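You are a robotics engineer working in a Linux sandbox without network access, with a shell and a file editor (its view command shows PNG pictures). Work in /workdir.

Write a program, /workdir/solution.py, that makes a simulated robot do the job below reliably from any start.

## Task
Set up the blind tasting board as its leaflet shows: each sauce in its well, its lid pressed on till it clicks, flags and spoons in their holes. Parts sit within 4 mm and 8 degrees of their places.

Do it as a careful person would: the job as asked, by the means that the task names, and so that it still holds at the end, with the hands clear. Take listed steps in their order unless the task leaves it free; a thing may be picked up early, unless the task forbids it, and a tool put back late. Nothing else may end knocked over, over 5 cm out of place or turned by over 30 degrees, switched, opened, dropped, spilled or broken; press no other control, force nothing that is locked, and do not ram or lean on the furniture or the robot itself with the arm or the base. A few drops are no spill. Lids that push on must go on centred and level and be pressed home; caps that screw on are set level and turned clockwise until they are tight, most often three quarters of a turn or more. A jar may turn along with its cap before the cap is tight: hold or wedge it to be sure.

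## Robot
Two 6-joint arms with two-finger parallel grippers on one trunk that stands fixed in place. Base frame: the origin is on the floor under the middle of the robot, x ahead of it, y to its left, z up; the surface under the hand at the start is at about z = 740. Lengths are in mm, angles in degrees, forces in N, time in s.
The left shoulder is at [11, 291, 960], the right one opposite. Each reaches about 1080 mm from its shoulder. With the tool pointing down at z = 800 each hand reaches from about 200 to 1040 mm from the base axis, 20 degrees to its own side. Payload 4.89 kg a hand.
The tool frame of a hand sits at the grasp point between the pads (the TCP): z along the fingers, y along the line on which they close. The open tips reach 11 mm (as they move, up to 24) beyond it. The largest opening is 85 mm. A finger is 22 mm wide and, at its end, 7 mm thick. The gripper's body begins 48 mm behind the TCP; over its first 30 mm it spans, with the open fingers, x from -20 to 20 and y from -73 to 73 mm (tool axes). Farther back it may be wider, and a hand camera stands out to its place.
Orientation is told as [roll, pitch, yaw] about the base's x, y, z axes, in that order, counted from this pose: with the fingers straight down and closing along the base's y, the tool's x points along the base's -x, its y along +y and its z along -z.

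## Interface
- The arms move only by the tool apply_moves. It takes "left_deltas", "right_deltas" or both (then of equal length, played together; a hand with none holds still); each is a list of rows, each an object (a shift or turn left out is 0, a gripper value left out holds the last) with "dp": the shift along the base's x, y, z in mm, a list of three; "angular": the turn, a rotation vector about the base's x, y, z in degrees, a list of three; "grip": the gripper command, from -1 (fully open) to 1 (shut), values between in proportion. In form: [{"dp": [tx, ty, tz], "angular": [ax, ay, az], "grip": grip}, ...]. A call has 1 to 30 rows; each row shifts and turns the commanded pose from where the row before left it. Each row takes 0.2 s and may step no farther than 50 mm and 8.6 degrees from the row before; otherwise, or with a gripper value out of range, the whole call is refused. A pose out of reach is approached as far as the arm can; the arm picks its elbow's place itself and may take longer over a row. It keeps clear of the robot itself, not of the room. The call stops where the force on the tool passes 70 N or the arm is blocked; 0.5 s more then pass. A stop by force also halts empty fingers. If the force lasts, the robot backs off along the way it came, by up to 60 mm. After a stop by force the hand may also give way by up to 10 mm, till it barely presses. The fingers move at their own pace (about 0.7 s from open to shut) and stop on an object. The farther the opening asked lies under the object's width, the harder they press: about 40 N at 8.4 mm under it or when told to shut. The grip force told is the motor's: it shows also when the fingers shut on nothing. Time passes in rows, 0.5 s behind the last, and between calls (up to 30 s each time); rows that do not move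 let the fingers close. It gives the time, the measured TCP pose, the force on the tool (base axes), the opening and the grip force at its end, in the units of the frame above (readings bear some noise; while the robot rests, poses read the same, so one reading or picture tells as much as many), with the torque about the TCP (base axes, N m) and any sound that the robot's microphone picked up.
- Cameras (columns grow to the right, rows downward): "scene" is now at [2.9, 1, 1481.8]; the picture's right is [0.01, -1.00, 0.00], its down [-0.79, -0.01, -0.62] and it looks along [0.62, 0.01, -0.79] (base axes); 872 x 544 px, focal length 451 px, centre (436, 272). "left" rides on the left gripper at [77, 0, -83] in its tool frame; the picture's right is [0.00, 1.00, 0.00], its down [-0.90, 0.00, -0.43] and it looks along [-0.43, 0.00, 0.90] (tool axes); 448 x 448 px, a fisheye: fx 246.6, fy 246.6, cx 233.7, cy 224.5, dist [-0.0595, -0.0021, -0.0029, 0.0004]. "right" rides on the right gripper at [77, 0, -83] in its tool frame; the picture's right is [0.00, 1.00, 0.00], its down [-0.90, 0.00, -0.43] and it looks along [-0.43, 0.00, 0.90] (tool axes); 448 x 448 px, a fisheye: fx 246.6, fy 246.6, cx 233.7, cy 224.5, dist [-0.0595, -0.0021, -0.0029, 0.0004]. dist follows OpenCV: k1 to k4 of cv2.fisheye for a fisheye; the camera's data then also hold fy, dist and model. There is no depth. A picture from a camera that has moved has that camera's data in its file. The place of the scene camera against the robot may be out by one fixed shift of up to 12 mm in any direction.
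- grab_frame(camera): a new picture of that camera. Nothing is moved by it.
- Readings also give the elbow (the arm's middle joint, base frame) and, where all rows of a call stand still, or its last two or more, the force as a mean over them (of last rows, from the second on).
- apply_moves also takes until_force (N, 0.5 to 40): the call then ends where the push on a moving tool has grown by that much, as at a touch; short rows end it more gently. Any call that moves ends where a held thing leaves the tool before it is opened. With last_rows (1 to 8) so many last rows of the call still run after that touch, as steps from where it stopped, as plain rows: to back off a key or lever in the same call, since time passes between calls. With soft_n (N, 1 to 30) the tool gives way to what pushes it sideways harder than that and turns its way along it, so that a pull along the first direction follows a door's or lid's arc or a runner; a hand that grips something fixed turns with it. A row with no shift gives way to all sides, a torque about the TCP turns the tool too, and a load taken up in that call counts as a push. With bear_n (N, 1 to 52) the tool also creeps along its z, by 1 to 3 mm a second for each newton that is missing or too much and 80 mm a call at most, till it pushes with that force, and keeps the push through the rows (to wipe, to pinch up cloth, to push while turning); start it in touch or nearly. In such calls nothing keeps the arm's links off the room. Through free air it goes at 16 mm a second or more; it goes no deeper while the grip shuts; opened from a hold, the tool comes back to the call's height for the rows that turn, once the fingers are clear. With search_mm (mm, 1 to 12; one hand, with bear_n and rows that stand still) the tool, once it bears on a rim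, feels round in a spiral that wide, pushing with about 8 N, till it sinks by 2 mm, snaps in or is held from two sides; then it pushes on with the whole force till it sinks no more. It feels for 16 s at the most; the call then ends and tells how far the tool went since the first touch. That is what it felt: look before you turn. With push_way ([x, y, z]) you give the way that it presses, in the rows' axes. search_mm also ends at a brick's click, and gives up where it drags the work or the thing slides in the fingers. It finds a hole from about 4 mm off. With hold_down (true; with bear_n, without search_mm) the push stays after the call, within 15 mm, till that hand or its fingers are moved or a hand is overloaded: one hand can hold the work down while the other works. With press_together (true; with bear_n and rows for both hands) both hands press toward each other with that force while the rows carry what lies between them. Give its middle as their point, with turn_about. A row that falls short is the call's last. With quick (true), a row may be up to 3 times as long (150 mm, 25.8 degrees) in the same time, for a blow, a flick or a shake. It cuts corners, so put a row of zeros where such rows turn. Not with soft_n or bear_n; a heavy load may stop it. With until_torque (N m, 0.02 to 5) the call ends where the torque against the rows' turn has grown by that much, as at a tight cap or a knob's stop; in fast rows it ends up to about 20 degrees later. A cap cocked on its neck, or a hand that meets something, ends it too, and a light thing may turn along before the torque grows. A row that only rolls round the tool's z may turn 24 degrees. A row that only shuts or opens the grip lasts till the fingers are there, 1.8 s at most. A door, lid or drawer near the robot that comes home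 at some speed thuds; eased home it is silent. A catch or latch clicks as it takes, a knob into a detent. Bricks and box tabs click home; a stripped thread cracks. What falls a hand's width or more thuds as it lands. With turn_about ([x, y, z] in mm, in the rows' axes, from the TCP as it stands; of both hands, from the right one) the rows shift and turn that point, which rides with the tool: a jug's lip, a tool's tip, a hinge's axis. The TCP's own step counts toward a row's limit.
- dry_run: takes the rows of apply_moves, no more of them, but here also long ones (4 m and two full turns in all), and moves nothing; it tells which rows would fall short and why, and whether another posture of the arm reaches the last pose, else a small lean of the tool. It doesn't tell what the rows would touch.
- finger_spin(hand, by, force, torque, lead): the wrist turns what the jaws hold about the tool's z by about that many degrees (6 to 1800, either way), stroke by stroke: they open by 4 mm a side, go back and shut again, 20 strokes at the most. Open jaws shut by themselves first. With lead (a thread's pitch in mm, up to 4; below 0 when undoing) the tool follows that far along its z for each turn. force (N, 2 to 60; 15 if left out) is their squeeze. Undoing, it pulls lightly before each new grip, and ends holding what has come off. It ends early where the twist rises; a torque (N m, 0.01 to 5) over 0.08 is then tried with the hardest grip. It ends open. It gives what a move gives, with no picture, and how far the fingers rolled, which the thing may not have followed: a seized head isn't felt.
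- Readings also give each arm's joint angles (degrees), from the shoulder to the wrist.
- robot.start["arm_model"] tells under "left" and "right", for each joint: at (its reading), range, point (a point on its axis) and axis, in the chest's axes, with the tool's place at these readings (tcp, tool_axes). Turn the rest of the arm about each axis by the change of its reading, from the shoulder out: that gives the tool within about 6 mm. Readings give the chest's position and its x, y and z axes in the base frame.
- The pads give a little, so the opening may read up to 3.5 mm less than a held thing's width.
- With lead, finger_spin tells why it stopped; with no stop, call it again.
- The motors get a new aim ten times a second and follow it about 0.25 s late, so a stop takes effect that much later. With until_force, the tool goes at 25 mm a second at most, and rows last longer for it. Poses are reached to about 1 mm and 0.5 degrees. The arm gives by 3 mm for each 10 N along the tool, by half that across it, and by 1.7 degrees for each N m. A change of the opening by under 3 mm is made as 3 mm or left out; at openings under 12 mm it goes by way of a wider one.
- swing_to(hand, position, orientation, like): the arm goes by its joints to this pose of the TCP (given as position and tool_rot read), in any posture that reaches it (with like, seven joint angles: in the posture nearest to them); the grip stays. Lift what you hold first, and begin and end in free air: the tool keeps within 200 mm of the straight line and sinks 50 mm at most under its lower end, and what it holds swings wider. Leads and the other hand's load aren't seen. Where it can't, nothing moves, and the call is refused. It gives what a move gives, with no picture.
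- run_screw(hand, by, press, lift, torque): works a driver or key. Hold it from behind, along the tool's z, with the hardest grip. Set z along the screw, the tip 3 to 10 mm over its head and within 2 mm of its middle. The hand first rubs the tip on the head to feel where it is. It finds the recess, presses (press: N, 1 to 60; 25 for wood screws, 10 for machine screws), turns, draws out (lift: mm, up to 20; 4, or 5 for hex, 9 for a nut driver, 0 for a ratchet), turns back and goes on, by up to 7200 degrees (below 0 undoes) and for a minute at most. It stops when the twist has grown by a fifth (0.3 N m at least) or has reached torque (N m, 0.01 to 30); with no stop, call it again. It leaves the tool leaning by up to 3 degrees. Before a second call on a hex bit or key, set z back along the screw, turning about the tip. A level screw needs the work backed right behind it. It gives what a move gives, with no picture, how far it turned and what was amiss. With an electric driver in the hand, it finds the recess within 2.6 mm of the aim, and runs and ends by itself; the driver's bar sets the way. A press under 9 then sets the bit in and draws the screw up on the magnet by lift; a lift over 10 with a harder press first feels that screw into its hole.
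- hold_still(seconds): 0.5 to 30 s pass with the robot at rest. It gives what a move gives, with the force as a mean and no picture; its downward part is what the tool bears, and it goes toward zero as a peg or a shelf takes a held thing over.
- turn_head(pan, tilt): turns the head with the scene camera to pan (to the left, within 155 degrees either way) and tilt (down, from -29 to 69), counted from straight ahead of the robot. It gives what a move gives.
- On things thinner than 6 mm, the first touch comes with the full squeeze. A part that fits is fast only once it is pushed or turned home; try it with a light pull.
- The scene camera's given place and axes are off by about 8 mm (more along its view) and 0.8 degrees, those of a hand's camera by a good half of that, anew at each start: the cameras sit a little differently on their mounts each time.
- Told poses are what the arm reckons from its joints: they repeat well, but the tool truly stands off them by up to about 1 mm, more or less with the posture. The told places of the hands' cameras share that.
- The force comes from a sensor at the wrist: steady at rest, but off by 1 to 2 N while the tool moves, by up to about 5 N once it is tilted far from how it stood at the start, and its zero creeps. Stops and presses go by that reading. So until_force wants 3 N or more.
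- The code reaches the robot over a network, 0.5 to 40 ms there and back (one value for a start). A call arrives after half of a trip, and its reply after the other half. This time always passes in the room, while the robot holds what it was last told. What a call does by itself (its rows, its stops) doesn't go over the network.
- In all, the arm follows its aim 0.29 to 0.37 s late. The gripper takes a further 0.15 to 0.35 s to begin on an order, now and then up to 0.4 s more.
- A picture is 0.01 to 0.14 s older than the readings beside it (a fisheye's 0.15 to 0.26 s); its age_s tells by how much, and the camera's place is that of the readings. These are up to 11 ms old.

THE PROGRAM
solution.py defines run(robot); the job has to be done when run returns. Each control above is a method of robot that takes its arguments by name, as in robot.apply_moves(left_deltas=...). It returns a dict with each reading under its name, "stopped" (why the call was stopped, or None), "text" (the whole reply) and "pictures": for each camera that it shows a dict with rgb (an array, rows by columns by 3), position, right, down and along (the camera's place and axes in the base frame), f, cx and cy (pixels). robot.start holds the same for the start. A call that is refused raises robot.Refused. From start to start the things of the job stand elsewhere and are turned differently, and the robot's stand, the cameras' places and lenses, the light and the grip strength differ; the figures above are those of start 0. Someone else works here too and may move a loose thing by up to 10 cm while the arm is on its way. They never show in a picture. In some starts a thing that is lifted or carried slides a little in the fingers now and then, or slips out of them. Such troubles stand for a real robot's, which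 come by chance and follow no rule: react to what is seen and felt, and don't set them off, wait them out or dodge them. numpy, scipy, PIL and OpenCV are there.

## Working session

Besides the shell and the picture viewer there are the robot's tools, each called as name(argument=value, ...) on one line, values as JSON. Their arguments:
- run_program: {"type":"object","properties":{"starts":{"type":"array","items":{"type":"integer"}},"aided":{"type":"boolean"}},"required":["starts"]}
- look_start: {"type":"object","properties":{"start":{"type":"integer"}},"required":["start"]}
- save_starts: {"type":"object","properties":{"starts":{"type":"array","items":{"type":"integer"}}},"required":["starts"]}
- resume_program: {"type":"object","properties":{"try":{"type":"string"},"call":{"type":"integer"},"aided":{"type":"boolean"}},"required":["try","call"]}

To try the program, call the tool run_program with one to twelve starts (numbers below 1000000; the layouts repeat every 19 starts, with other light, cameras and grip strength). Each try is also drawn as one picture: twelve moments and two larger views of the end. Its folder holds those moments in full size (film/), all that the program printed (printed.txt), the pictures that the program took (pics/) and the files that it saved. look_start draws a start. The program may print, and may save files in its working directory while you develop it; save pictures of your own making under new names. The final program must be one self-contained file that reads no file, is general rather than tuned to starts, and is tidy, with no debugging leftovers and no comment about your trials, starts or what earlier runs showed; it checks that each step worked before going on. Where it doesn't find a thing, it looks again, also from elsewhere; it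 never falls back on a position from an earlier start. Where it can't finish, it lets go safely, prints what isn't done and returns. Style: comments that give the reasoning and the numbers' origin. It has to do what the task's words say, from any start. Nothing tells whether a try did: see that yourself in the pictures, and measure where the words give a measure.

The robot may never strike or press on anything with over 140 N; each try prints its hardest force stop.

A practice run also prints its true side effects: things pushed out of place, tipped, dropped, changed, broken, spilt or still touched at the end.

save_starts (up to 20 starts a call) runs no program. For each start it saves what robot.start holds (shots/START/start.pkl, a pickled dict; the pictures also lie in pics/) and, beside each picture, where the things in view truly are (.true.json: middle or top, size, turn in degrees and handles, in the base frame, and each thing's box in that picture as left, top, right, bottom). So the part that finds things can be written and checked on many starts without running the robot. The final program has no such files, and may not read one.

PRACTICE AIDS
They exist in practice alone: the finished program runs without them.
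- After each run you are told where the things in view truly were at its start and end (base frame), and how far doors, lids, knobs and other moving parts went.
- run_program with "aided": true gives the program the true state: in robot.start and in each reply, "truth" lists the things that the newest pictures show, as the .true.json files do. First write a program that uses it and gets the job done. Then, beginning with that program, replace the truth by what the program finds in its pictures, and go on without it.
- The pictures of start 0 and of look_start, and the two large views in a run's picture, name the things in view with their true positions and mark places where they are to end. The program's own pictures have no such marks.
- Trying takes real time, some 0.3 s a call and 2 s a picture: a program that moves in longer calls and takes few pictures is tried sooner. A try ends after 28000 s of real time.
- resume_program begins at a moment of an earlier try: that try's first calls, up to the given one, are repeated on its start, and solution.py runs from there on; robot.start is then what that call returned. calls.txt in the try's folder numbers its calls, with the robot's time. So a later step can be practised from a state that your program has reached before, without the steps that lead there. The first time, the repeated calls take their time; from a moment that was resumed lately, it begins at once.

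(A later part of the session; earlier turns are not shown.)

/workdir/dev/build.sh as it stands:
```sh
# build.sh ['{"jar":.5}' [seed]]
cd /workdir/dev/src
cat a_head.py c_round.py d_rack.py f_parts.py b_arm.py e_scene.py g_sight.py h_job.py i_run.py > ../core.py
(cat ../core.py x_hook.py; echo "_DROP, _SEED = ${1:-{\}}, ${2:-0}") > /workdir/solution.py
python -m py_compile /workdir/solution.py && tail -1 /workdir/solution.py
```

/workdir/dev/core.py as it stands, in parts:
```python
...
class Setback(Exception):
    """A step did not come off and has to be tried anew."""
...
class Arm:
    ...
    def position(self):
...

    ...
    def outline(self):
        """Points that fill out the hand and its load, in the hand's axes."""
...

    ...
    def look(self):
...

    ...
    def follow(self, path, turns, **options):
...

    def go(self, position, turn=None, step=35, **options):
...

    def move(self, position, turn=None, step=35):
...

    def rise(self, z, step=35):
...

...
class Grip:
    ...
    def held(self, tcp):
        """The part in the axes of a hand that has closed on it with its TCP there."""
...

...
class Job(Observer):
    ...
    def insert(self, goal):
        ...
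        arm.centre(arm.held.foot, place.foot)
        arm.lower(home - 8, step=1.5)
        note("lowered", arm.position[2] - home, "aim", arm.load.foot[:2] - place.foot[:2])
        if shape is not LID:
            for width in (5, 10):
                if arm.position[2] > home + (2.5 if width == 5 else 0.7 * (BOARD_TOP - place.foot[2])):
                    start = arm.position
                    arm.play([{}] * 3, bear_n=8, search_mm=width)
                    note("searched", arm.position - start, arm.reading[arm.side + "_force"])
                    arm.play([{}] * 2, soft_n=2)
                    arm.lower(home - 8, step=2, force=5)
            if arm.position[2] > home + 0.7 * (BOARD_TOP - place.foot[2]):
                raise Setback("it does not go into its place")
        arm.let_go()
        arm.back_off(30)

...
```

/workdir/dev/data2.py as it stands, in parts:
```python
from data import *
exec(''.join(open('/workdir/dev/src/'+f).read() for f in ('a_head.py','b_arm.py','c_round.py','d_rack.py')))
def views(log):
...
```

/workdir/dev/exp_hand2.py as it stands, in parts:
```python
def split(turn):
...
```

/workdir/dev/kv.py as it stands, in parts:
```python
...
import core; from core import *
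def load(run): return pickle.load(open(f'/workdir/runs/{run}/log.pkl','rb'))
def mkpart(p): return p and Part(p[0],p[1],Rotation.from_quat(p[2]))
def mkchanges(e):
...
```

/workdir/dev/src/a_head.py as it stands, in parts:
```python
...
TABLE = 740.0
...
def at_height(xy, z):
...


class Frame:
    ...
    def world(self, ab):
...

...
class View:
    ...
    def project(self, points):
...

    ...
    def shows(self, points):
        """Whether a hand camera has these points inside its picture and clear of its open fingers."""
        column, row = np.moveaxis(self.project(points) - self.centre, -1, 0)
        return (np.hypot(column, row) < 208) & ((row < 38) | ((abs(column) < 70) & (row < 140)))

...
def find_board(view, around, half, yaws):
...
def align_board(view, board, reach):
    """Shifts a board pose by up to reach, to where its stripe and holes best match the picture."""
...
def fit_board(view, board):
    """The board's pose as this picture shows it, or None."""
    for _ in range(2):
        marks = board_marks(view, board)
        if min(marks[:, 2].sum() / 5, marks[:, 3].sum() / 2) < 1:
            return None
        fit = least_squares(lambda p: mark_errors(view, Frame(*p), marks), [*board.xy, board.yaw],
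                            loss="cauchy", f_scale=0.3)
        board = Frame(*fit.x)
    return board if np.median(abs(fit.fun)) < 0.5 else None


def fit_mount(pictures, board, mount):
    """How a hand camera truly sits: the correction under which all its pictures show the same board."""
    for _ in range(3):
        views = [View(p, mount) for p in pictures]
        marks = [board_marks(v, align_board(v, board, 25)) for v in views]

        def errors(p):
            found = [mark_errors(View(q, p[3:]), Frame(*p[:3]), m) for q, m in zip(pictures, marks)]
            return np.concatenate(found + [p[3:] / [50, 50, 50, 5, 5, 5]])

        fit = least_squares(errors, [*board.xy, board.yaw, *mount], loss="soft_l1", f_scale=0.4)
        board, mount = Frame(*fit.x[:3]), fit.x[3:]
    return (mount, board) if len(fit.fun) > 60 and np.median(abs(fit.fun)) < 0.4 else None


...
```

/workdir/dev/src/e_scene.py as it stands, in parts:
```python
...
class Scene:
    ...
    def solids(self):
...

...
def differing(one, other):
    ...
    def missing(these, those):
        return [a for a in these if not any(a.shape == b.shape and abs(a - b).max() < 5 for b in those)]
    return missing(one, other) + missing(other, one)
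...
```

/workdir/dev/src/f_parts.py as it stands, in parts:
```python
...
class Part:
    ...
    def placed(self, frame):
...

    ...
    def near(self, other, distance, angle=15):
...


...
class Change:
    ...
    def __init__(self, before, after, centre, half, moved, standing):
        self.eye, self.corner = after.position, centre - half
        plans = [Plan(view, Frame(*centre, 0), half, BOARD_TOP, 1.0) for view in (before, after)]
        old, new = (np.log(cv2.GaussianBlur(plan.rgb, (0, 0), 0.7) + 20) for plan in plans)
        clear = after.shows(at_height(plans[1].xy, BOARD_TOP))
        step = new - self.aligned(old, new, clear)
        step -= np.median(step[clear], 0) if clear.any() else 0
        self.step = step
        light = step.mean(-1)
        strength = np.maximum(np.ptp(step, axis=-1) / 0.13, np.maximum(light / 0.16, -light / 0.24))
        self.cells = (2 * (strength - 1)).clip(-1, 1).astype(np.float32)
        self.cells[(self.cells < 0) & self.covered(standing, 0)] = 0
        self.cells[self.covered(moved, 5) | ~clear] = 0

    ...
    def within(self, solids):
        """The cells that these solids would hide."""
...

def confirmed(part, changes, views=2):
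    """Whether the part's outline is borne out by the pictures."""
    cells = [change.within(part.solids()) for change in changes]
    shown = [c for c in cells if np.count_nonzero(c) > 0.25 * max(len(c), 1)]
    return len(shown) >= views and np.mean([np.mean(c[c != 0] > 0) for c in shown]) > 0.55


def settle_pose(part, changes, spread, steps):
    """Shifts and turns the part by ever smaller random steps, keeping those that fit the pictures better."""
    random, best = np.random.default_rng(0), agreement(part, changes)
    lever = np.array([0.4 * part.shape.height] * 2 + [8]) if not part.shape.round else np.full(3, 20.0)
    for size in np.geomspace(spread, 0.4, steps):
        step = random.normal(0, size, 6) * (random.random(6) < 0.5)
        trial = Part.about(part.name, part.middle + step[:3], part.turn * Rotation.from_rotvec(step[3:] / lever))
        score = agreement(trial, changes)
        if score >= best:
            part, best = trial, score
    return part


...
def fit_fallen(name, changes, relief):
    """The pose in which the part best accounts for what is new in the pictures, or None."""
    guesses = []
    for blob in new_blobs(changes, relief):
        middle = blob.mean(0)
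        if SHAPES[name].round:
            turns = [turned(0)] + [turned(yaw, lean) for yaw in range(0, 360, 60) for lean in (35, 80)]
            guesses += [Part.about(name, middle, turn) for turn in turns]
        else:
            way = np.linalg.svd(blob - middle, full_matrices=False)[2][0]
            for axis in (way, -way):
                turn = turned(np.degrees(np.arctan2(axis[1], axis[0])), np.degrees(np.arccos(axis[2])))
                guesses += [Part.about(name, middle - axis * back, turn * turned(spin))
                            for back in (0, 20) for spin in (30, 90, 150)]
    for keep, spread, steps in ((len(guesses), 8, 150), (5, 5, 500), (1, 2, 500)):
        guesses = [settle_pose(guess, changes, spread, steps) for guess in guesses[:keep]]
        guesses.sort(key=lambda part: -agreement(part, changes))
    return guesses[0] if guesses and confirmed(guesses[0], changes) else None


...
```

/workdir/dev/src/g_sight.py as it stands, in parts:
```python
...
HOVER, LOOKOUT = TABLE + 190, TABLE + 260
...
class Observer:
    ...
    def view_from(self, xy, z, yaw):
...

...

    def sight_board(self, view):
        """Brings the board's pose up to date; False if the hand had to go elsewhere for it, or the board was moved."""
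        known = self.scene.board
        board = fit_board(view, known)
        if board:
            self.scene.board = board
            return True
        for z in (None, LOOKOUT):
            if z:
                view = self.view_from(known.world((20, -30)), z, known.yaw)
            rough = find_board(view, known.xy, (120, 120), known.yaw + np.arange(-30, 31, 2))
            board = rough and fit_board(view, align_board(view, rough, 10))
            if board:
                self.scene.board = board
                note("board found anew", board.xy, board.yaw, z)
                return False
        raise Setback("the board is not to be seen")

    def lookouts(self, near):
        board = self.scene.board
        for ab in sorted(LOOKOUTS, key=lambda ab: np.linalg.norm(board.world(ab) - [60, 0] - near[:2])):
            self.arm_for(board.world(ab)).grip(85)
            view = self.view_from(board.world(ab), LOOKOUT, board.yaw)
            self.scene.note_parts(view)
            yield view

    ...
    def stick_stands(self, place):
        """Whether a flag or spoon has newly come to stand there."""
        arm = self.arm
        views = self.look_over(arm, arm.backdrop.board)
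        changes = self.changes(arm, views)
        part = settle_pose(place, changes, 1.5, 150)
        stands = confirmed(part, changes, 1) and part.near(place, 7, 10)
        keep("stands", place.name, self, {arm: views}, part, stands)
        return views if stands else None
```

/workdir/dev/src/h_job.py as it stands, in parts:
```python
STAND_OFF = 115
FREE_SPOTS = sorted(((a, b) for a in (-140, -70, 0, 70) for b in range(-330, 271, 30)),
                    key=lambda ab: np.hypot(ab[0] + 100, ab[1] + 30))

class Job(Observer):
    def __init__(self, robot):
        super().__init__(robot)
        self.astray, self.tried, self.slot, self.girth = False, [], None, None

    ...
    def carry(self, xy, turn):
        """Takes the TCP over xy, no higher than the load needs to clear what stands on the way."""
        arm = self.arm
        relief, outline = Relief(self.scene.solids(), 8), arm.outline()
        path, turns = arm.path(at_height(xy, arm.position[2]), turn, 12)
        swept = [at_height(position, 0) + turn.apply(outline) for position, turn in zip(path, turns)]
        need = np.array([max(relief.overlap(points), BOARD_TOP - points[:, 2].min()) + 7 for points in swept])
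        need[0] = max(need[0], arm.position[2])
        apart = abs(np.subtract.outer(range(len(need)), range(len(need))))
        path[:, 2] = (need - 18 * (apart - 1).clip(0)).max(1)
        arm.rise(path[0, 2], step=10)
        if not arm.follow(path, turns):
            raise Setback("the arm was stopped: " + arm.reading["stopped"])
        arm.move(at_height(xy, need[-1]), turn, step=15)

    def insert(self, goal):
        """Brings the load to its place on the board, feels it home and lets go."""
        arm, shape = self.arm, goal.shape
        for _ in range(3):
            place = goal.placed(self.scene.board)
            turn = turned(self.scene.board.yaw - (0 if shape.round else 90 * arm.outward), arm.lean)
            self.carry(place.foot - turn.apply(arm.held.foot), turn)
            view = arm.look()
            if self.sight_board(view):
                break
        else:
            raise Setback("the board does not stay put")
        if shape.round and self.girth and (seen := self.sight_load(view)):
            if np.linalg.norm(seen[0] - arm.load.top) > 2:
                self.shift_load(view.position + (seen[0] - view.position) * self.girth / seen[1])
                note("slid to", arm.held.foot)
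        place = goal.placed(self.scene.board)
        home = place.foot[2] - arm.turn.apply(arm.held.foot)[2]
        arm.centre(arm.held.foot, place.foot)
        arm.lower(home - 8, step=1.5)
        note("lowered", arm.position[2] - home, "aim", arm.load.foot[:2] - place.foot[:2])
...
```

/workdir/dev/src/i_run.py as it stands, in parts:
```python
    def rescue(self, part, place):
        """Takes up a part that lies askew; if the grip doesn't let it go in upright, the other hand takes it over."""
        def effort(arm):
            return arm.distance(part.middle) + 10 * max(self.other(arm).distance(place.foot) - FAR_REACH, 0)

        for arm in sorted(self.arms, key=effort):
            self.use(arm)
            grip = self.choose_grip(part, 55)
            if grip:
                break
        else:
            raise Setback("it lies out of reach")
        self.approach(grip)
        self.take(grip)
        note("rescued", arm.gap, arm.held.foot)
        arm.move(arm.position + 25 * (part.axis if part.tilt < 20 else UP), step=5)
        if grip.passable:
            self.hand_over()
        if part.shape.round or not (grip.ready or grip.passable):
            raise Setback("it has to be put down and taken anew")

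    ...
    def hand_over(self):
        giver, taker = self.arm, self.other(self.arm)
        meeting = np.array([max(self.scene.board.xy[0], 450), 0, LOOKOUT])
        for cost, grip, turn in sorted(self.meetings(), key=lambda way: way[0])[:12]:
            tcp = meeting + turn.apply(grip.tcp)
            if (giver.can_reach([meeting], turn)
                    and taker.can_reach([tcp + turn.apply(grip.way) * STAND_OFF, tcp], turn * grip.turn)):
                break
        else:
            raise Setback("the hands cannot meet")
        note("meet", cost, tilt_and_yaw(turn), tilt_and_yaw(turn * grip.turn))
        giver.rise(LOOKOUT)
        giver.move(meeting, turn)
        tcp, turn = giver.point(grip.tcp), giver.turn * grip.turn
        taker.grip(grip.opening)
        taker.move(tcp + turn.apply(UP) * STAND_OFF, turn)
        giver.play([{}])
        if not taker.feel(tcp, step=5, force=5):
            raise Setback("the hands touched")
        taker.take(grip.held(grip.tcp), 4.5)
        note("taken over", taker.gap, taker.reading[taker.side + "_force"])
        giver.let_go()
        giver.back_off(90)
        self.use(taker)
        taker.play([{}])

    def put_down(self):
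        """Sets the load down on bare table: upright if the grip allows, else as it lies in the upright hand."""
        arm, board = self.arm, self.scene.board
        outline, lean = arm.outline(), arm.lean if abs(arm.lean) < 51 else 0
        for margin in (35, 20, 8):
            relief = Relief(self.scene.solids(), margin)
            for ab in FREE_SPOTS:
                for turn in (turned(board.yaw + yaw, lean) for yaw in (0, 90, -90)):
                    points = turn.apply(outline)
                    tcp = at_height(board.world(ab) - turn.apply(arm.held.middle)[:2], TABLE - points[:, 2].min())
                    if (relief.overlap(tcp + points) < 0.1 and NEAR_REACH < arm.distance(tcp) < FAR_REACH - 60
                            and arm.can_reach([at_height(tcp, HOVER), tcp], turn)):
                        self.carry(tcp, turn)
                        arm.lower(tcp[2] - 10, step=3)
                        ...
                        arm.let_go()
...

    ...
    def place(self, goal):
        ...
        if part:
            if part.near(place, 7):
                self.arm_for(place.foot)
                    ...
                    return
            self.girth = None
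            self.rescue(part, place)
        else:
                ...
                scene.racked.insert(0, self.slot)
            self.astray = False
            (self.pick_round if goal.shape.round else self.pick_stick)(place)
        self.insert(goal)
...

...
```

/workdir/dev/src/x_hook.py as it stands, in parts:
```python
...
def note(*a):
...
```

View /workdir/dev/m1.png

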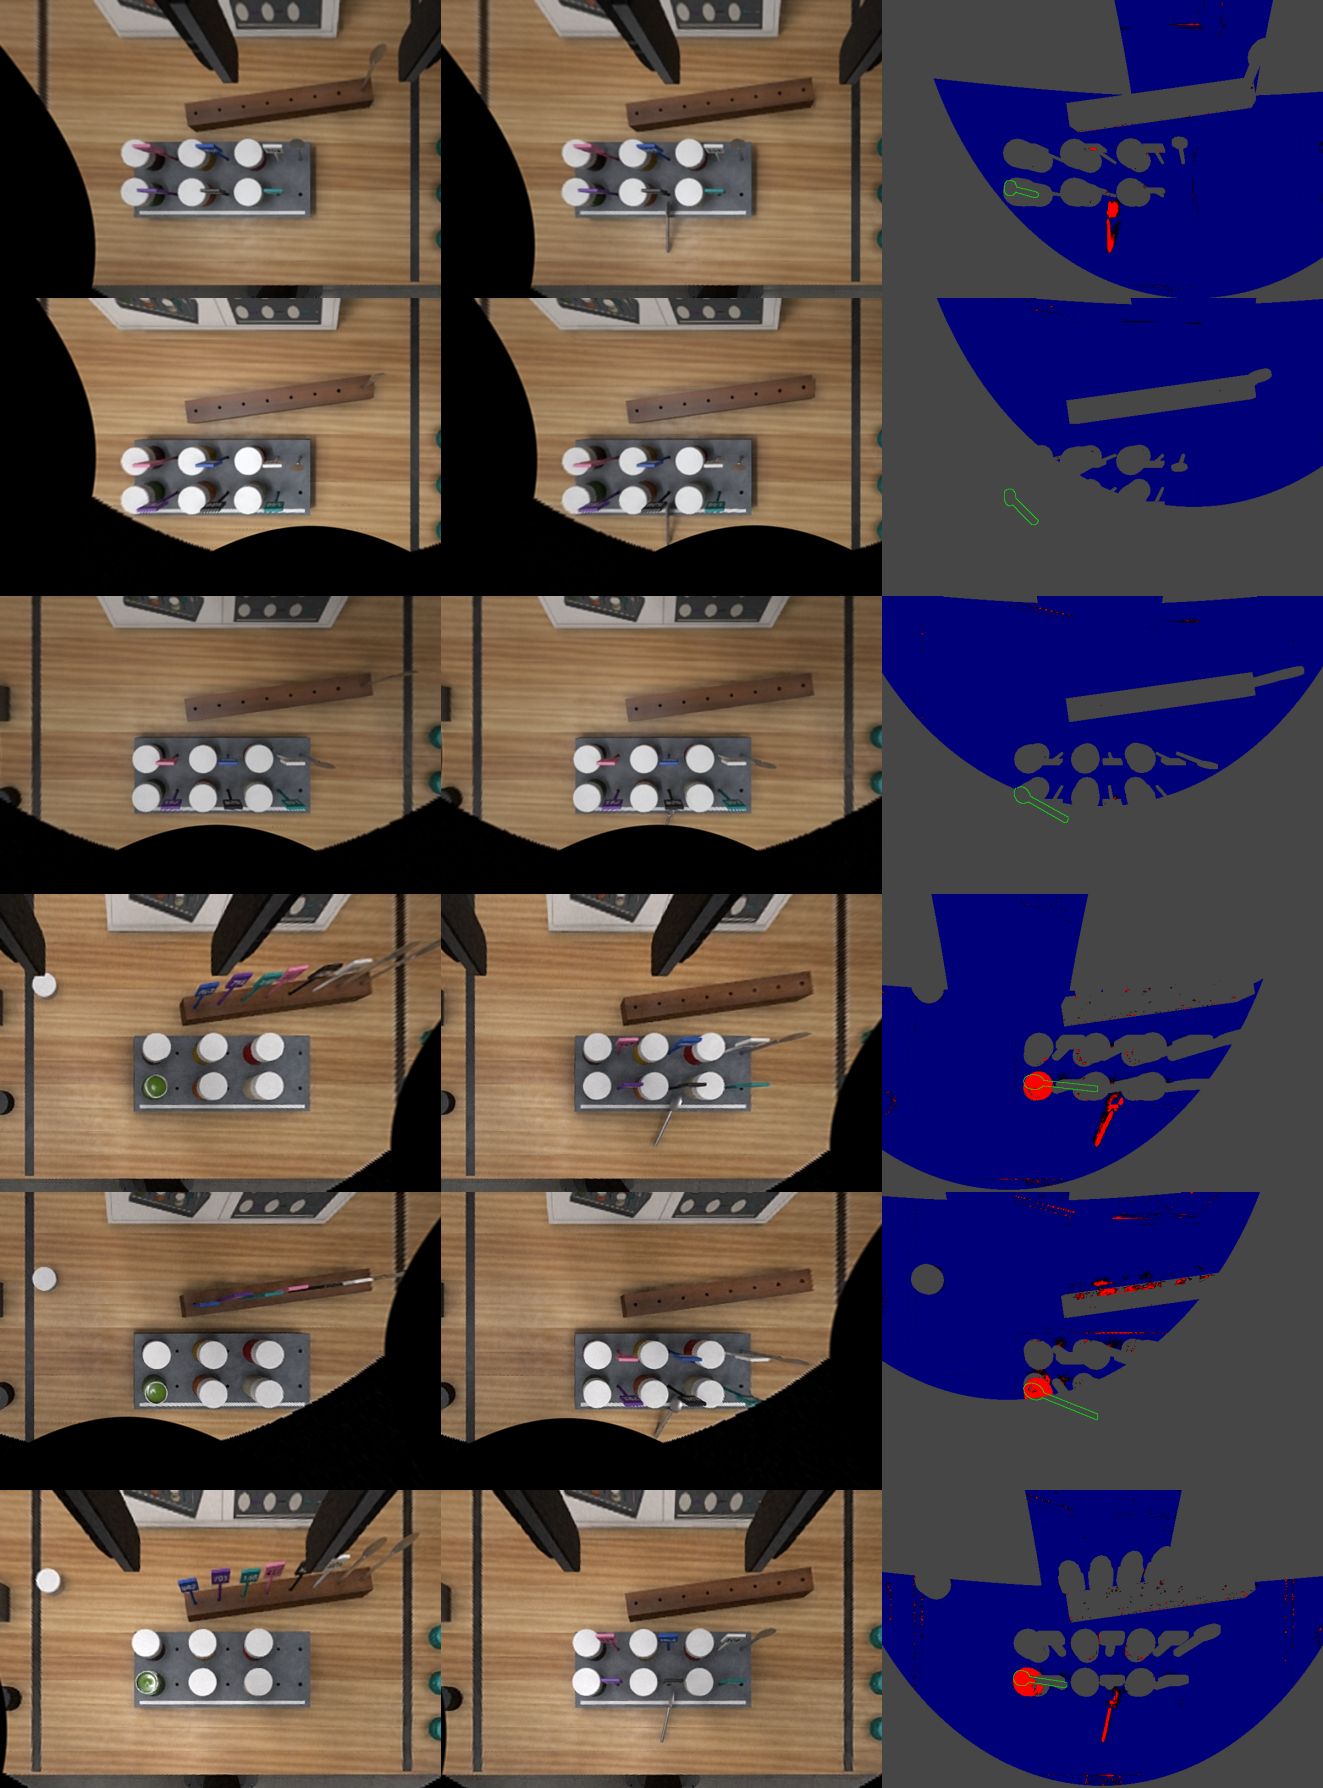

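```bash
cd /workdir/dev; sed -i 's/abs(a - b).max() < 5 for b in those/(abs(a - b) < (5, 5, 1)).all() for b in those/' src/e_scene.py; sed -i 's/self.covered(moved, 5)/self.covered(moved, 8)/' src/f_parts.py; bash build.sh; cat > t_st.py <<'EOF'
from kv import *
for run in sys.argv[1:]:
  for e in load(run)[1]:
    if e['tag']!='stands': continue
    C,V=mkchanges(e); p=mkpart(e['part'])
    cells=[c.within(p.solids()) for c in C]
    print(run,e['n'],e['name'],[(len(c),int((c>0).sum()),int((c<0).sum())) for c in cells])
EOF
python t_st.py 015_start14 015_start15; python kv.py 015_start14 883 p
```

```text
_DROP, _SEED = {}, 0
015_start14 635 white [(755, 564, 191), (570, 522, 43), (653, 573, 79)]
015_start14 672 blue [(933, 834, 59), (769, 646, 77), (540, 444, 96)]
015_start14 703 pink [(1081, 933, 31), (904, 63, 15), (651, 588, 45)]
015_start14 734 teal [(453, 415, 37), (884, 255, 70), (1010, 90, 56)]
015_start14 769 black [(563, 383, 122), (1004, 1, 51), (866, 414, 126)]
015_start14 808 purple [(849, 662, 30), (1046, 0, 0), (839, 224, 49)]
015_start14 842 spoon [(689, 315, 374), (543, 352, 191), (657, 444, 213)]
015_start14 883 spoon [(350, 218, 132), (921, 110, 127), (1187, 0, 47)]
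015_start14 921 spoon [(334, 176, 158), (921, 105, 133), (1283, 0, 51)]
015_start15 669 white [(1114, 768, 190), (1061, 0, 0), (806, 591, 215)]
015_start15 707 blue [(944, 874, 29), (748, 542, 31), (744, 713, 31)]
015_start15 1104 teal [(937, 640, 13), (1281, 0, 0), (611, 517, 80)]
015_start15 1140 black [(674, 497, 20), (1127, 0, 0), (438, 304, 134)]
015_start15 1175 purple [(417, 376, 41), (989, 77, 25), (482, 365, 63)]
015_start15 1211 spoon [(1068, 695, 230), (1456, 0, 0), (679, 459, 220)]
015_start15 1252 spoon [(966, 231, 55), (1594, 0, 0), (426, 245, 180)]
```

View /workdir/dev/m1.png

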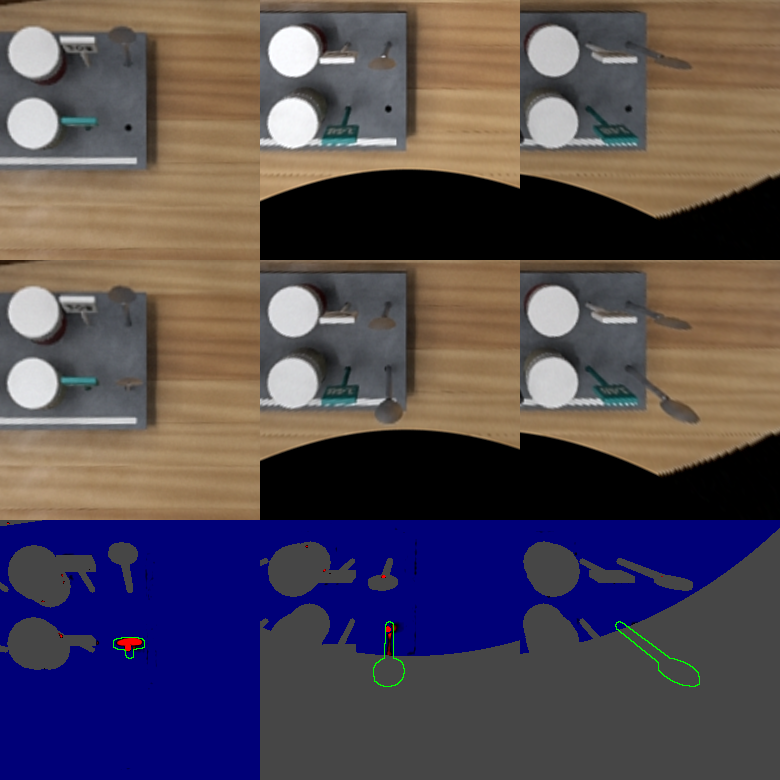

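```bash
cd /workdir/dev; python - <<'EOF'
def sub(f,*pairs):
    p='/workdir/dev/src/'+f; s=open(p).read()
    for a,b in pairs:
        assert s.count(a)==1,(f,a,s.count(a)); s=s.replace(a,b)
    open(p,'w').write(s)
open('/workdir/dev/ed.py','w').write('''def sub(f,*pairs):
    p='/workdir/dev/src/'+f; s=open(p).read()
    for a,b in pairs:
        assert s.count(a)==1,(f,a,s.count(a)); s=s.replace(a,b)
    open(p,'w').write(s)
def between(f,a,b,new):
    p='/workdir/dev/src/'+f; s=open(p).read()
    assert s.count(a)==1,(f,a,s.count(a)); i=s.index(a); j=s.index(b,i+1) if b else len(s)
    open(p,'w').write(s[:i]+new+s[j:])
''')
from ed import *
sub('a_head.py',("return (np.hypot(column, row) < 208) & ((row < 38) | ((abs(column) < 70) & (row < 140)))",
 "inside = (np.hypot(column, row) < 245) & (abs(self.project(points) - 223.5) < 220).all(-1)\n        return inside & ((row < 38) | ((abs(column) < 70) & (row < 140)))"))
between('f_parts.py','def confirmed(','def settle_pose','''def confirmed(part, changes, views, share):
    """Whether so many pictures show something new within the part's outline, filling that share of it."""
    cells = [change.within(part.solids()) for change in changes]
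    new, old = np.array([(np.sum(c > 0), np.sum(c < 0)) for c in cells]).T
    return np.sum(new > 80) >= views and new.sum() > share * (new + old).sum()


''')
sub('f_parts.py',("confirmed(guesses[0], changes)","confirmed(guesses[0], changes, 2, 0.45)"))
between('g_sight.py','    def sight_board','    def lookouts','''    def sight_board(self, view):
        """Brings the board's pose up to date; False if this picture didn't do and the hand went elsewhere for it."""
        arm, known = self.arm, self.scene.board
        board = at_once = fit_board(view, known)
        if not board:
            arm.rise(min(arm.position[2] + 90, LOOKOUT))
            board = fit_board(arm.look(), known)
            note("board from higher up", bool(board))
        if not board:
            view = self.view_from(known.world((20, -30)), LOOKOUT, known.yaw)
            rough = find_board(view, known.xy, (120, 120), known.yaw + np.arange(-30, 31, 2))
            board = rough and fit_board(view, align_board(view, rough, 10))
            note("board found anew", board and (board.xy, board.yaw))
        if not board:
            raise Setback("the board is not to be seen")
        self.scene.board = board
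        return bool(at_once)

''')
sub('g_sight.py',("confirmed(part, changes, 1) and part.near(place, 7, 10)","confirmed(part, changes, 1, 0.25) and part.near(place, 12, 15)"))
sub('h_job.py',("""        for _ in range(3):
            place = goal.placed(self.scene.board)
""","""        for again in (False, True):
            place = goal.placed(self.scene.board)
"""),("""            if self.sight_board(view):
                break
        else:
            raise Setback("the board does not stay put")
""","""            if again or self.sight_board(view):
                break
"""),("""            for _ in range(2):
                view = self.view_from(goal.placed(scene.board).foot, TABLE + 150, scene.board.yaw)
                if self.sight_board(view):""","""            for again in (False, True):
                view = self.view_from(goal.placed(scene.board).foot, TABLE + 150, scene.board.yaw)
                if again or self.sight_board(view):"""),
("""        if not arm.follow(path, turns):
            raise Setback("the arm was stopped: " + arm.reading["stopped"])
        arm.move(at_height(xy, need[-1]), turn, step=15)
""","""        guard = {"until_force": 12} if self.rescued else {}
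        if not (arm.follow(path, turns, **guard) and arm.go(at_height(xy, need[-1]), turn, 15, **guard)):
            raise Setback("the load touched something on the way")
        arm.move(at_height(xy, need[-1]), turn)
"""),
("self.astray, self.tried, self.slot, self.girth = False, [], None, None","self.astray = self.rescued = False\n        self.tried, self.slot, self.girth = [], None, None"))
sub('i_run.py',("""            if part.near(place, 7):""","""            if part.shape.round and part.near(place, 7):"""),
("            self.girth = None\n","            self.rescued = True\n"),
("            self.astray = False\n","            self.astray = self.rescued = False\n"),
("""        outline, lean = arm.outline(), arm.lean if abs(arm.lean) < 51 else 0
""","""        outline, yaws = arm.outline(), (0, 90, -90)
        if arm.held.shape.round:
            lean = arm.lean if abs(arm.lean) < 51 else 0
        else:
            lean, yaws = np.clip(arm.lean + (-90 if arm.lean > 5 else 90), -60, 60), (90, -90)
"""),("for yaw in (0, 90, -90)):","for yaw in yaws):"),
("Sets the load down on bare table: upright if the grip allows, else as it lies in the upright hand.","Sets the load down on bare table: a jar or lid upright if the grip allows, a stick as flat as it can."))
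sub('h_job.py',("for a in (-140, -70, 0, 70)","for a in (-135, -70, 0, 70)"),("np.hypot(ab[0] + 100, ab[1] + 30)","np.hypot(3 * (ab[0] + 35), ab[1] + 30)"))
EOF
bash build.sh '{"jar":.5,"lid":.5,"stick":.5}'
```

```text
_DROP, _SEED = {"jar":.5,"lid":.5,"stick":.5}, 0
```

run_program(starts=[16,17,18,19], aided=true)

```text
start 16: the program ran to its end; ended at 2857 s after 1844 calls; force stops 0; side effects: none; picture: runs/016_start16/film.png
truly, at the start (base frame, mm): barbecue sauce sample middle [480.0, -248.0, 760.0], turned 104.0 degrees; pink flag middle [567.0, 186.0, 786.0], turned -88.0 degrees; mustard sample middle [643.0, -75.0, 760.0], turned -23.0 degrees; blue flag middle [560.0, 317.0, 786.0], turned -88.0 degrees; ketchup sample middle [303.0, 174.0, 760.0], turned -49.0 degrees; white flag middle [569.0, 94.0, 786.0], turned -88.0 degrees; relish sample middle [557.0, -249.0, 760.0], turned -8.0 degrees; purple flag middle [565.0, 270.0, 786.0], turned -88.0 degrees; burger sauce sample middle [564.0, -158.0, 760.0], turned -48.0 degrees; black flag middle [567.0, 138.0, 786.0], turned -88.0 degrees; mayonnaise sample middle [287.0, -120.0, 760.0], turned -76.0 degrees; teal flag middle [564.0, 226.0, 786.0], turned -88.0 degrees; tasting spoon middle [571.0, 52.0, 798.0], turned -88.0 degrees; tasting spoon middle [572.0, 8.0, 798.0], turned -88.0 degrees; sample lid middle [302.0, 339.0, 746.0], turned 103.0 degrees; sample lid middle [373.0, 416.0, 746.0], turned -62.0 degrees
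truly, at the end (base frame, mm): barbecue sauce sample middle [484.0, 231.0, 774.0], turned 149.0 degrees; pink flag middle [570.0, 178.0, 786.0], turned -68.0 degrees; mustard sample middle [484.0, 137.0, 774.0], turned -21.0 degrees; blue flag middle [485.0, 97.0, 788.0], turned -90.0 degrees; ketchup sample middle [484.0, 45.0, 774.0], turned -35.0 degrees; white flag middle [483.0, 1.0, 788.0], turned -90.0 degrees; relish sample middle [420.0, 230.0, 774.0], turned 20.0 degrees; purple flag middle [420.0, 185.0, 788.0], turned -90.0 degrees; burger sauce sample middle [420.0, 138.0, 774.0], turned -47.0 degrees; black flag middle [444.0, 41.0, 769.0], turned -9.0 degrees; mayonnaise sample middle [420.0, 45.0, 774.0], turned -76.0 degrees; teal flag middle [421.0, 1.0, 788.0], turned -89.0 degrees; tasting spoon middle [417.0, -40.0, 800.0], turned -90.0 degrees; tasting spoon middle [484.0, -36.0, 800.0], turned -89.0 degrees; sample lid middle [484.0, 231.0, 793.0], turned 58.0 degrees; sample lid middle [420.0, 45.0, 793.0], turned -48.0 degrees
  return _methods._mean(a, axis=axis, dtype=dtype,
  ret = ret.dtype.type(ret / rcount)
Not done: the lid of the burger sauce jar: it lies out of reach
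Not done: the pink flag: it lies out of reach
Not done: the black flag: it lies out of reach

start 17: the program ran to its end; ended at 2356 s after 1579 calls; force stops 0; side effects: none; picture: runs/016_start17/film.png
truly, at the start (base frame, mm): barbecue sauce sample middle [265.0, 64.0, 760.0], turned 22.0 degrees; pink flag middle [507.0, 143.0, 786.0], turned -90.0 degrees; mustard sample middle [636.0, -303.0, 760.0], turned 159.0 degrees; blue flag middle [504.0, 275.0, 786.0], turned -90.0 degrees; ketchup sample middle [282.0, -54.0, 760.0], turned -139.0 degrees; white flag middle [505.0, 51.0, 786.0], turned -90.0 degrees; relish sample middle [386.0, -231.0, 760.0], turned 76.0 degrees; purple flag middle [508.0, 227.0, 786.0], turned -90.0 degrees; burger sauce sample middle [282.0, -216.0, 760.0], turned 125.0 degrees; black flag middle [505.0, 95.0, 786.0], turned -90.0 degrees; mayonnaise sample middle [526.0, -227.0, 760.0], turned -13.0 degrees; teal flag middle [505.0, 183.0, 786.0], turned -90.0 degrees; tasting spoon middle [505.0, 9.0, 798.0], turned -90.0 degrees; tasting spoon middle [505.0, -35.0, 798.0], turned -90.0 degrees; sample lid middle [268.0, 216.0, 746.0], turned 45.0 degrees; sample lid middle [331.0, 329.0, 746.0], turned 85.0 degrees
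truly, at the end (base frame, mm): barbecue sauce sample middle [433.0, 180.0, 774.0], turned 84.0 degrees; pink flag middle [432.0, 136.0, 788.0], turned 90.0 degrees; mustard sample middle [434.0, 88.0, 774.0], turned 159.0 degrees; blue flag middle [436.0, 47.0, 788.0], turned -90.0 degrees; ketchup sample middle [434.0, -5.0, 774.0], turned -138.0 degrees; white flag middle [433.0, -45.0, 788.0], turned -90.0 degrees; relish sample middle [370.0, 181.0, 774.0], turned 92.0 degrees; purple flag middle [370.0, 135.0, 788.0], turned -90.0 degrees; burger sauce sample middle [370.0, 87.0, 774.0], turned 125.0 degrees; black flag middle [370.0, 43.0, 788.0], turned -90.0 degrees; mayonnaise sample middle [371.0, -4.0, 774.0], turned 72.0 degrees; teal flag middle [371.0, -45.0, 788.0], turned -90.0 degrees; tasting spoon middle [369.0, -87.0, 800.0], turned 90.0 degrees; tasting spoon middle [435.0, -84.0, 800.0], turned -90.0 degrees; sample lid middle [434.0, 88.0, 793.0], turned 0.0 degrees; sample lid middle [331.0, 329.0, 746.0], turned 85.0 degrees
Not done: the lid of the barbecue jar: the arm fell short
Not done: the lid of the mayonnaise jar: the arm fell short
Not done: the lid of the burger sauce jar: the arm fell short
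Not done: the lid of the relish jar: the arm fell short

start 18: the program ran to its end; ended at 3055 s after 1983 calls; force stops 0; side effects: none; picture: runs/016_start18/film.png
truly, at the start (base frame, mm): barbecue sauce sample middle [557.0, -208.0, 760.0], turned -6.0 degrees; pink flag middle [600.0, 87.0, 786.0], turned -90.0 degrees; mustard sample middle [674.0, 42.0, 760.0], turned -90.0 degrees; blue flag middle [598.0, 219.0, 786.0], turned -90.0 degrees; ketchup sample middle [310.0, -108.0, 760.0], turned 86.0 degrees; white flag middle [598.0, -5.0, 786.0], turned -90.0 degrees; relish sample middle [475.0, -221.0, 760.0], turned -65.0 degrees; purple flag middle [601.0, 171.0, 786.0], turned -90.0 degrees; burger sauce sample middle [318.0, -311.0, 760.0], turned 138.0 degrees; black flag middle [598.0, 39.0, 786.0], turned -90.0 degrees; mayonnaise sample middle [641.0, -309.0, 760.0], turned 98.0 degrees; teal flag middle [598.0, 127.0, 786.0], turned -90.0 degrees; tasting spoon middle [598.0, -47.0, 798.0], turned -90.0 degrees; tasting spoon middle [598.0, -91.0, 798.0], turned -90.0 degrees; sample lid middle [449.0, 303.0, 746.0], turned 164.0 degrees; sample lid middle [304.0, -16.0, 746.0], turned -55.0 degrees
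truly, at the end (base frame, mm): barbecue sauce sample middle [484.0, 130.0, 774.0], turned 150.0 degrees; pink flag middle [483.0, 89.0, 788.0], turned -91.0 degrees; mustard sample middle [484.0, 37.0, 774.0], turned -90.0 degrees; blue flag middle [485.0, -6.0, 788.0], turned -90.0 degrees; ketchup sample middle [485.0, -54.0, 774.0], turned 122.0 degrees; white flag middle [485.0, -99.0, 788.0], turned -96.0 degrees; relish sample middle [465.0, -123.0, 786.0], turned -111.0 degrees; purple flag middle [420.0, 85.0, 788.0], turned -90.0 degrees; burger sauce sample middle [420.0, 37.0, 774.0], turned 139.0 degrees; black flag middle [451.0, -30.0, 775.0], turned -18.0 degrees; mayonnaise sample middle [419.0, -54.0, 774.0], turned 102.0 degrees; teal flag middle [420.0, -99.0, 788.0], turned -90.0 degrees; tasting spoon middle [485.0, -137.0, 800.0], turned -90.0 degrees; tasting spoon middle [596.0, -94.0, 798.0], turned -90.0 degrees; sample lid middle [484.0, 130.0, 793.0], turned 179.0 degrees; sample lid middle [485.0, -54.0, 793.0], turned -53.0 degrees
Not done: the relish jar: it lies out of reach
Not done: the lid of the mayonnaise jar: it lies out of reach
Not done: the lid of the relish jar: its jar is not in its well
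Not done: the black flag: it lies out of reach
Not done: the front spoon: it lies out of reach

start 19: the program ran to its end; ended at 2353 s after 1584 calls; force stops 0; side effects: none; picture: runs/016_start19/film.png
truly, at the start (base frame, mm): barbecue sauce sample middle [428.0, -156.0, 760.0], turned -122.0 degrees; pink flag middle [696.0, 5.0, 786.0], turned -94.0 degrees; mustard sample middle [775.0, -54.0, 760.0], turned -137.0 degrees; blue flag middle [703.0, 137.0, 786.0], turned -94.0 degrees; ketchup sample middle [423.0, -245.0, 760.0], turned -167.0 degrees; white flag middle [688.0, -86.0, 786.0], turned -94.0 degrees; relish sample middle [764.0, -266.0, 760.0], turned 95.0 degrees; purple flag middle [704.0, 89.0, 786.0], turned -94.0 degrees; burger sauce sample middle [493.0, -257.0, 760.0], turned 111.0 degrees; black flag middle [691.0, -42.0, 786.0], turned -94.0 degrees; mayonnaise sample middle [616.0, -267.0, 760.0], turned 169.0 degrees; teal flag middle [697.0, 45.0, 786.0], turned -94.0 degrees; tasting spoon middle [686.0, -128.0, 798.0], turned -94.0 degrees; tasting spoon middle [682.0, -172.0, 798.0], turned -94.0 degrees; sample lid middle [715.0, 254.0, 746.0], turned -80.0 degrees; sample lid middle [409.0, -64.0, 746.0], turned -96.0 degrees
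truly, at the end (base frame, mm): barbecue sauce sample middle [585.0, 130.0, 774.0], turned -168.0 degrees; pink flag middle [583.0, 89.0, 788.0], turned -90.0 degrees; mustard sample middle [584.0, 38.0, 774.0], turned -138.0 degrees; blue flag middle [582.0, -7.0, 788.0], turned 90.0 degrees; ketchup sample middle [584.0, -54.0, 774.0], turned -168.0 degrees; white flag middle [584.0, -95.0, 788.0], turned -91.0 degrees; relish sample middle [520.0, 130.0, 774.0], turned 122.0 degrees; purple flag middle [522.0, 85.0, 788.0], turned -90.0 degrees; burger sauce sample middle [520.0, 37.0, 774.0], turned 101.0 degrees; black flag middle [520.0, -4.0, 788.0], turned -90.0 degrees; mayonnaise sample middle [521.0, -55.0, 774.0], turned 169.0 degrees; teal flag middle [521.0, -96.0, 788.0], turned -89.0 degrees; tasting spoon middle [585.0, -137.0, 800.0], turned -90.0 degrees; tasting spoon middle [518.0, -136.0, 800.0], turned -89.0 degrees; sample lid middle [520.0, 37.0, 793.0], turned -109.0 degrees; sample lid middle [584.0, -54.0, 793.0], turned -36.0 degrees
```

```bash
cd /workdir/dev; cat > ns.py <<'EOF'
"""ns.py RUN...: compact story of each part that had trouble"""
import sys,re,glob
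for pat in sys.argv[1:]:
  for d in sorted(glob.glob('/workdir/runs/'+pat)):
    T=open(d+'/notes.txt').read().split('===== '); print('##',d.split('/')[-1], 'TRACEBACK' if 'Traceback' in T[-1] else '')
    for t in T[1:]:
        if 'SETBACK' not in t: continue
        L=t.split('\n'); out=[]
        for l in L[1:]:
            m=re.match(r'\[(\d+)\] (.*)',l)
            if not m: continue
            n,l=m.groups()
            if l.startswith('locate'):
                a=re.search(r"array\(\[(.*?)\]\), 'tilt', (\d+)",l); tr=re.search(r'TRUTH \[\(\[(.*?)\], (\d+)',l)
                if a and tr:
                    p=[float(x) for x in a[1].split(',')]; q=[float(x) for x in tr[1].split(',')]
                    s=f"L{n}(z{q[2]:.0f} t{tr[2]}/{a[2]} e{sum((x-y)**2 for x,y in zip(p,q))**.5:.0f}{' up' if 'extra [a' in l else ''})"
                else: s=f"L{n}(None{' up' if 'extra [a' in l else ''})" if not a else f'L{n}(no truth)'
            elif l.startswith('FORCED'): s='DROP'
            elif l.startswith('SETBACK'):
                if 'slipped' in l and out and out[-1]=='DROP': continue
                s='!'+' '.join(l.split()[-3:]) if 'put down' not in l else ''
            elif l.startswith('rescued'): s='grab'
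            elif l.startswith('taken over'): s='over'
            elif l.startswith('put down'): s='down'
            elif l.startswith('searched'): s='search'
            elif l.startswith('STOP') and 'sank' not in l: s='STOP'
            else: continue
            if s: out.append(s)
        print('  ',L[0][4:].replace('lid of the','lid').replace(' jar',''),':',' '.join(out[:13]),'...' if len(out)>13 else '')
EOF
python ns.py '016*'
```

```text
## 016_start16 
   relish : DROP L351(None up) 
   lid ketchup : DROP L444(z746 t0/52 e362 up) grab down L487(z746 t0/174 e477 up) grab over down L544(z746 t0/5 e477 up) 
   lid mustard : DROP L651(z746 t0/14 e149 up) 
   lid burger sauce : DROP L860(z793 t0/89 e80 up) !out of reach L883(z793 t0/85 e78 up) !out of reach L907(z793 t0/86 e78 up) !out of reach L932(z793 t0/87 e78 up) !out of reach L956(z793 t0/101 e76 up) !out of reach L981(z793 t0/85 e77 up) !out of reach ...
   pink flag : DROP L1209(z786 t7/11 e48) !out of reach L1235(z786 t7/12 e48) !out of reach L1260(z786 t7/13 e48) !out of reach L1285(z786 t7/13 e48) !out of reach L1310(z786 t7/13 e48) !out of reach L1333(z786 t7/13 e48) !out of reach ...
   teal flag : STOP !of the fingers L1429(None) STOP !of the fingers L1469(None) search 
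   black flag : DROP L1546(z769 t90/92 e2) !out of reach L1571(z769 t90/91 e2) !out of reach L1598(z769 t90/91 e2) !out of reach L1621(z769 t90/91 e2) !out of reach L1647(z769 t90/92 e2) !out of reach L1671(z769 t90/91 e2) !out of reach ...
## 016_start17 
   barbecue : search search !into its place down L225(z760 t0/15 e5 up) grab down L266(None up) !where it was !where it was 
   mayonnaise : DROP L411(z760 t0/27 e7 up) grab down L453(z760 t0/13 e5 up) search 
   relish : DROP L597(z760 t0/16 e6 up) grab down L640(z760 t0/2 e1 up) search 
   lid barbecue : DROP L847(z793 t0/20 e114) grab down !arm fell short !arm fell short !arm fell short !arm fell short !arm fell short !arm fell short !arm fell short 
   lid mayonnaise : !arm fell short !arm fell short !arm fell short !arm fell short !arm fell short !arm fell short !arm fell short !arm fell short !arm fell short 
   lid burger sauce : !arm fell short !arm fell short !arm fell short !arm fell short !arm fell short !arm fell short !arm fell short !arm fell short !arm fell short 
   lid relish : !arm fell short !arm fell short !arm fell short !arm fell short !arm fell short !arm fell short !arm fell short !arm fell short !arm fell short 
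   blue flag : DROP L1098(z756 t109/100 e4) grab over 
   pink flag : DROP L1210(z788 t4/3 e2) grab search 
   front spoon : DROP L1428(None) STOP !of the fingers L1482(z769 t90/94 e3) grab down L1527(z743 t90/91 e1) grab over 
## 016_start18 
   ketchup : DROP L109(z760 t0/20 e7 up) grab STOP !of the fingers L149(z760 t0/6 e2 up) 
   barbecue : DROP L293(z761 t90/99 e1) grab over down L350(z760 t0/3 e1 up) 
   mayonnaise : DROP L451(z760 t0/3 e2 up) 
   relish : DROP L595(z786 t0/152 e5) !out of reach L618(z786 t0/150 e5) !close on it L651(z786 t0/152 e4) !close on it L685(z786 t0/153 e4) !out of reach L709(z786 t0/150 e4) !out of reach L733(z786 t0/152 e4) !close on it ...
   lid mustard : DROP L903(z793 t0/3 e90) 
   lid mayonnaise : DROP L1020(z793 t0/132 e58 up) !out of reach L1045(z793 t0/132 e58 up) !out of reach L1068(z793 t0/132 e57 up) !out of reach L1092(z793 t0/133 e59 up) !out of reach L1118(z793 t0/133 e57 up) !out of reach L1141(z793 t0/130 e57 up) !out of reach ...
   lid relish : !in its well !in its well !in its well !in its well !in its well !in its well !in its well !in its well !in its well 
   black flag : DROP L1467(z776 t80/79 e3) !out of reach L1492(z776 t80/79 e3) !out of reach L1515(z776 t80/82 e4) !out of reach L1540(z776 t80/80 e3) !out of reach L1564(z776 t80/80 e3) !out of reach L1589(z776 t80/79 e3) !out of reach ...
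   front spoon : DROP L1768(z800 t0/131 e34) !close on it L1801(z800 t0/8 e42) !out of reach L1826(z800 t0/13 e36) !out of reach L1852(z800 t0/22 e41) !close on it L1884(z800 t0/14 e49) !close on it L1919(z800 t0/14 e36) !out of reach ...
## 016_start19 
   burger sauce : DROP L297(z786 t0/8 e1) grab down L340(z760 t0/0 e1 up) 
   relish : DROP L439(z768 t45/49 e0 up) grab down L481(z760 t0/2 e1 up) 
   lid mustard : DROP L631(z793 t0/32 e105) grab down L674(z793 t0/3 e210 up) 
   lid barbecue : DROP L784(z746 t0/7 e160 up) 
   white flag : DROP L1049(None) search 
   blue flag : DROP L1150(z759 t66/66 e2) grab !hands cannot meet down L1193(z743 t90/93 e3) grab STOP over search 
   black flag : DROP L1357(z788 t4/3 e1) grab 
   purple flag : DROP L1439(z788 t5/4 e1) grab search 
```

```bash
cd /workdir/runs; ls -ld --time-style=full-iso 015* 016* | cut -c30-; ls -l --time-style=full-iso 016_start16/solution.py 016_start16/log.pkl | cut -c20-; grep -A22 "the teal flag" 016_start16/notes.txt | cut -c1-220; grep -A14 "lid of the barbecue" 016_start17/notes.txt | cut -c1-200; grep -A22 "the barbecue jar" 016_start17/notes.txt | head -24| cut -c1-200
```

```text
 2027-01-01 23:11:37.652504245 +0000 015_start14
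 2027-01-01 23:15:23.284513762 +0000 015_start15
 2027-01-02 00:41:21.980731347 +0000 016_start16
 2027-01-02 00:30:12.180703096 +0000 016_start17
 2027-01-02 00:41:55.328732753 +0000 016_start18
 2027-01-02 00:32:01.996707728 +0000 016_start19
agent 223481344 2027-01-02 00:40:16.344728578 +0000 016_start16/log.pkl
agent     75088 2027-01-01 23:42:53.207125957 +0000 016_start16/solution.py
[1381] ===== the teal flag
[1395] rack -25 [-0.01 -0.14] -0.13
[1400] STOP stopped in row 6 (left hand): the held thing left the tool; the commanded pose is now the measured one
[1401] SETBACK place teal it slipped out of the fingers
[1429] locate teal None extra [] TRUTH [([567.0, 228.0, 786.0], 5, -89.0)]
[1436] rack -25 [-0.09  0.14] 0.04
[1442] STOP stopped in row 2 (left hand): the held thing left the tool; the commanded pose is now the measured one
[1443] SETBACK place teal it slipped out of the fingers
[1469] locate teal None extra [] TRUTH [([567.0, 228.0, 786.0], 5, -90.0)]
[1475] rack -25 [-0.05 -0.05] 0.02
[1483] picked teal hole [-0.11 -0.23] [  0.31  -0.   -85.7 ] 4.9
[1489] lowered 18.3 aim [0.17 0.3 ]
[1490] STOP stopped in row 3 (left hand): it sank and bears again, or is held from two sides; the commanded pose is now the measured one
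[1490] searched [  0.8  -6.4 -19. ] [0.3, -1.1, -0.7]
[1506] stands teal (array([422.03,   3.61, 789.91]), 'tilt', 7, 'axis', array([ 0.05, -0.12,  0.99])) extra True TRUTH [([421.0, 2.0, 788.0], 3, -90.0)]
[1506] ===== the black flag
[1510] rack -25 [0.23 0.02] 0.02
[1518] picked black hole [-0.36 -0.19] [ -0.26  -0.   -85.6 ] 4.9
[1519] FORCED DROP black row 9 of 13 end [420.6   94.42 773.4 ]
[1521] SETBACK place black it slipped out of the fingers
[1546] locate black (array([444.03,  40.79, 767.27]), 'tilt', 92, 'axis', array([-0.16, -0.99, -0.03])) extra [] TRUTH [([444.0, 41.0, 769.0], 90, -9.0)]
[1548] SETBACK place black it lies out of reach
[1571] locate black (array([444.09,  40.66, 767.24]), 'tilt', 91, 'axis', array([-0.17, -0.99, -0.02])) extra [] TRUTH [([444.0, 41.0, 769.0], 90, -9.0)]
[789] ===== the lid of the barbecue jar
[806] grip left cost 12.78 ready True passable False [ 0.  0. 15.] [  0.   0. -24.] 34
[814] load [ 0.01 -0.15  0.  ] 22.84 0.81
[816] FORCED DROP lid row 8 of 11 end [432.74 179.05 802.2 ]
[818] SETBACK place lid it slipped out of the fingers
[847] locate lid (array([433.08, 202.01, 784.38]), 'tilt', 20, 'axis', array([-0.07,  0.34,  0.94])) extra [] TRUTH [([434.0, 88.0, 793.0], 0, 0.0)]
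[850] grip left cost 19.93 ready True passable False [-0.21 -5.19 87.7 ] [ -3.41  -0.   -26.46] 20
[855] rescued 45.3 [ -4.23  -0.   -25.79]
[856] SETBACK place lid it has to be put down and taken anew
[863] put down (-70, -270) 35 6.81
[869] SETBACK place lid the arm fell short
[873] SETBACK place lid the arm fell short
[877] SETBACK place lid the arm fell short
[881] SETBACK place lid the arm fell short
[885] SETBACK place lid the arm fell short
[145] ===== the barbecue jar
[165] grip right cost 4.02 ready True passable False [ 0.  0. 45.] [  0.    0.  -37.5] 75
[173] load [0.22 0.74 0.  ] 17.03 0.96
[179] load [ 2.04 -0.76  0.  ] 17.52 0.75
[179] slid to [  0.04  -0.43 -36.2 ]
[185] lowered 21.3 aim [ 0.35 -0.8 ]
[186] searched [-4.9 -3.5 -1.4] [3.5, -4.1, 8.3]
[189] searched [ 1.2  5.8 -0.4] [-3.2, -0.4, 6.6]
[191] SETBACK place barbecue it does not go into its place
[197] put down (-135, -30) 35 7.5
[225] locate barbecue (array([254.2 ,  55.21, 764.45]), 'tilt', 15, 'axis', array([-0.12,  0.23,  0.97])) extra [array([253.32,  58.2 , 760.5 ])] TRUTH [([253.0, 58.0, 760.0], 0, -11.0)]
[226] grip left cost 2.11 ready True passable False [ -0.    -0.   -63.28] [  7.22  -0.   -38.88] 94
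[231] rescued 41.6 [  6.91  -0.   -38.35]
[232] SETBACK place barbecue it has to be put down and taken anew
[238] put down (-135, -30) 35 6.86
[266] locate barbecue None extra [array([261.57,  57.46, 760.5 ])] TRUTH [([262.0, 57.0, 760.0], 0, 55.0)]
[283] grip right cost 4.81 ready True passable False [ 0.  0. 75.] [  0.    0.  -37.5] 75
[287] SETBACK place barbecue it is no longer where it was
[312] grip left cost 3.69 ready True passable False [ 0.  0. 75.] [  0.    0.  -37.5] 75
[316] SETBACK place barbecue it is no longer where it was
[330] grip left cost 5.87 ready True passable False [ -0.  -0. -30.] [  0.    0.  -37.5] 75
[338] load [ 0.61 -0.28  0.  ] 17.03 0.77
[344] load [-0.27  0.09  0.  ] 16.78 0.94
--
```

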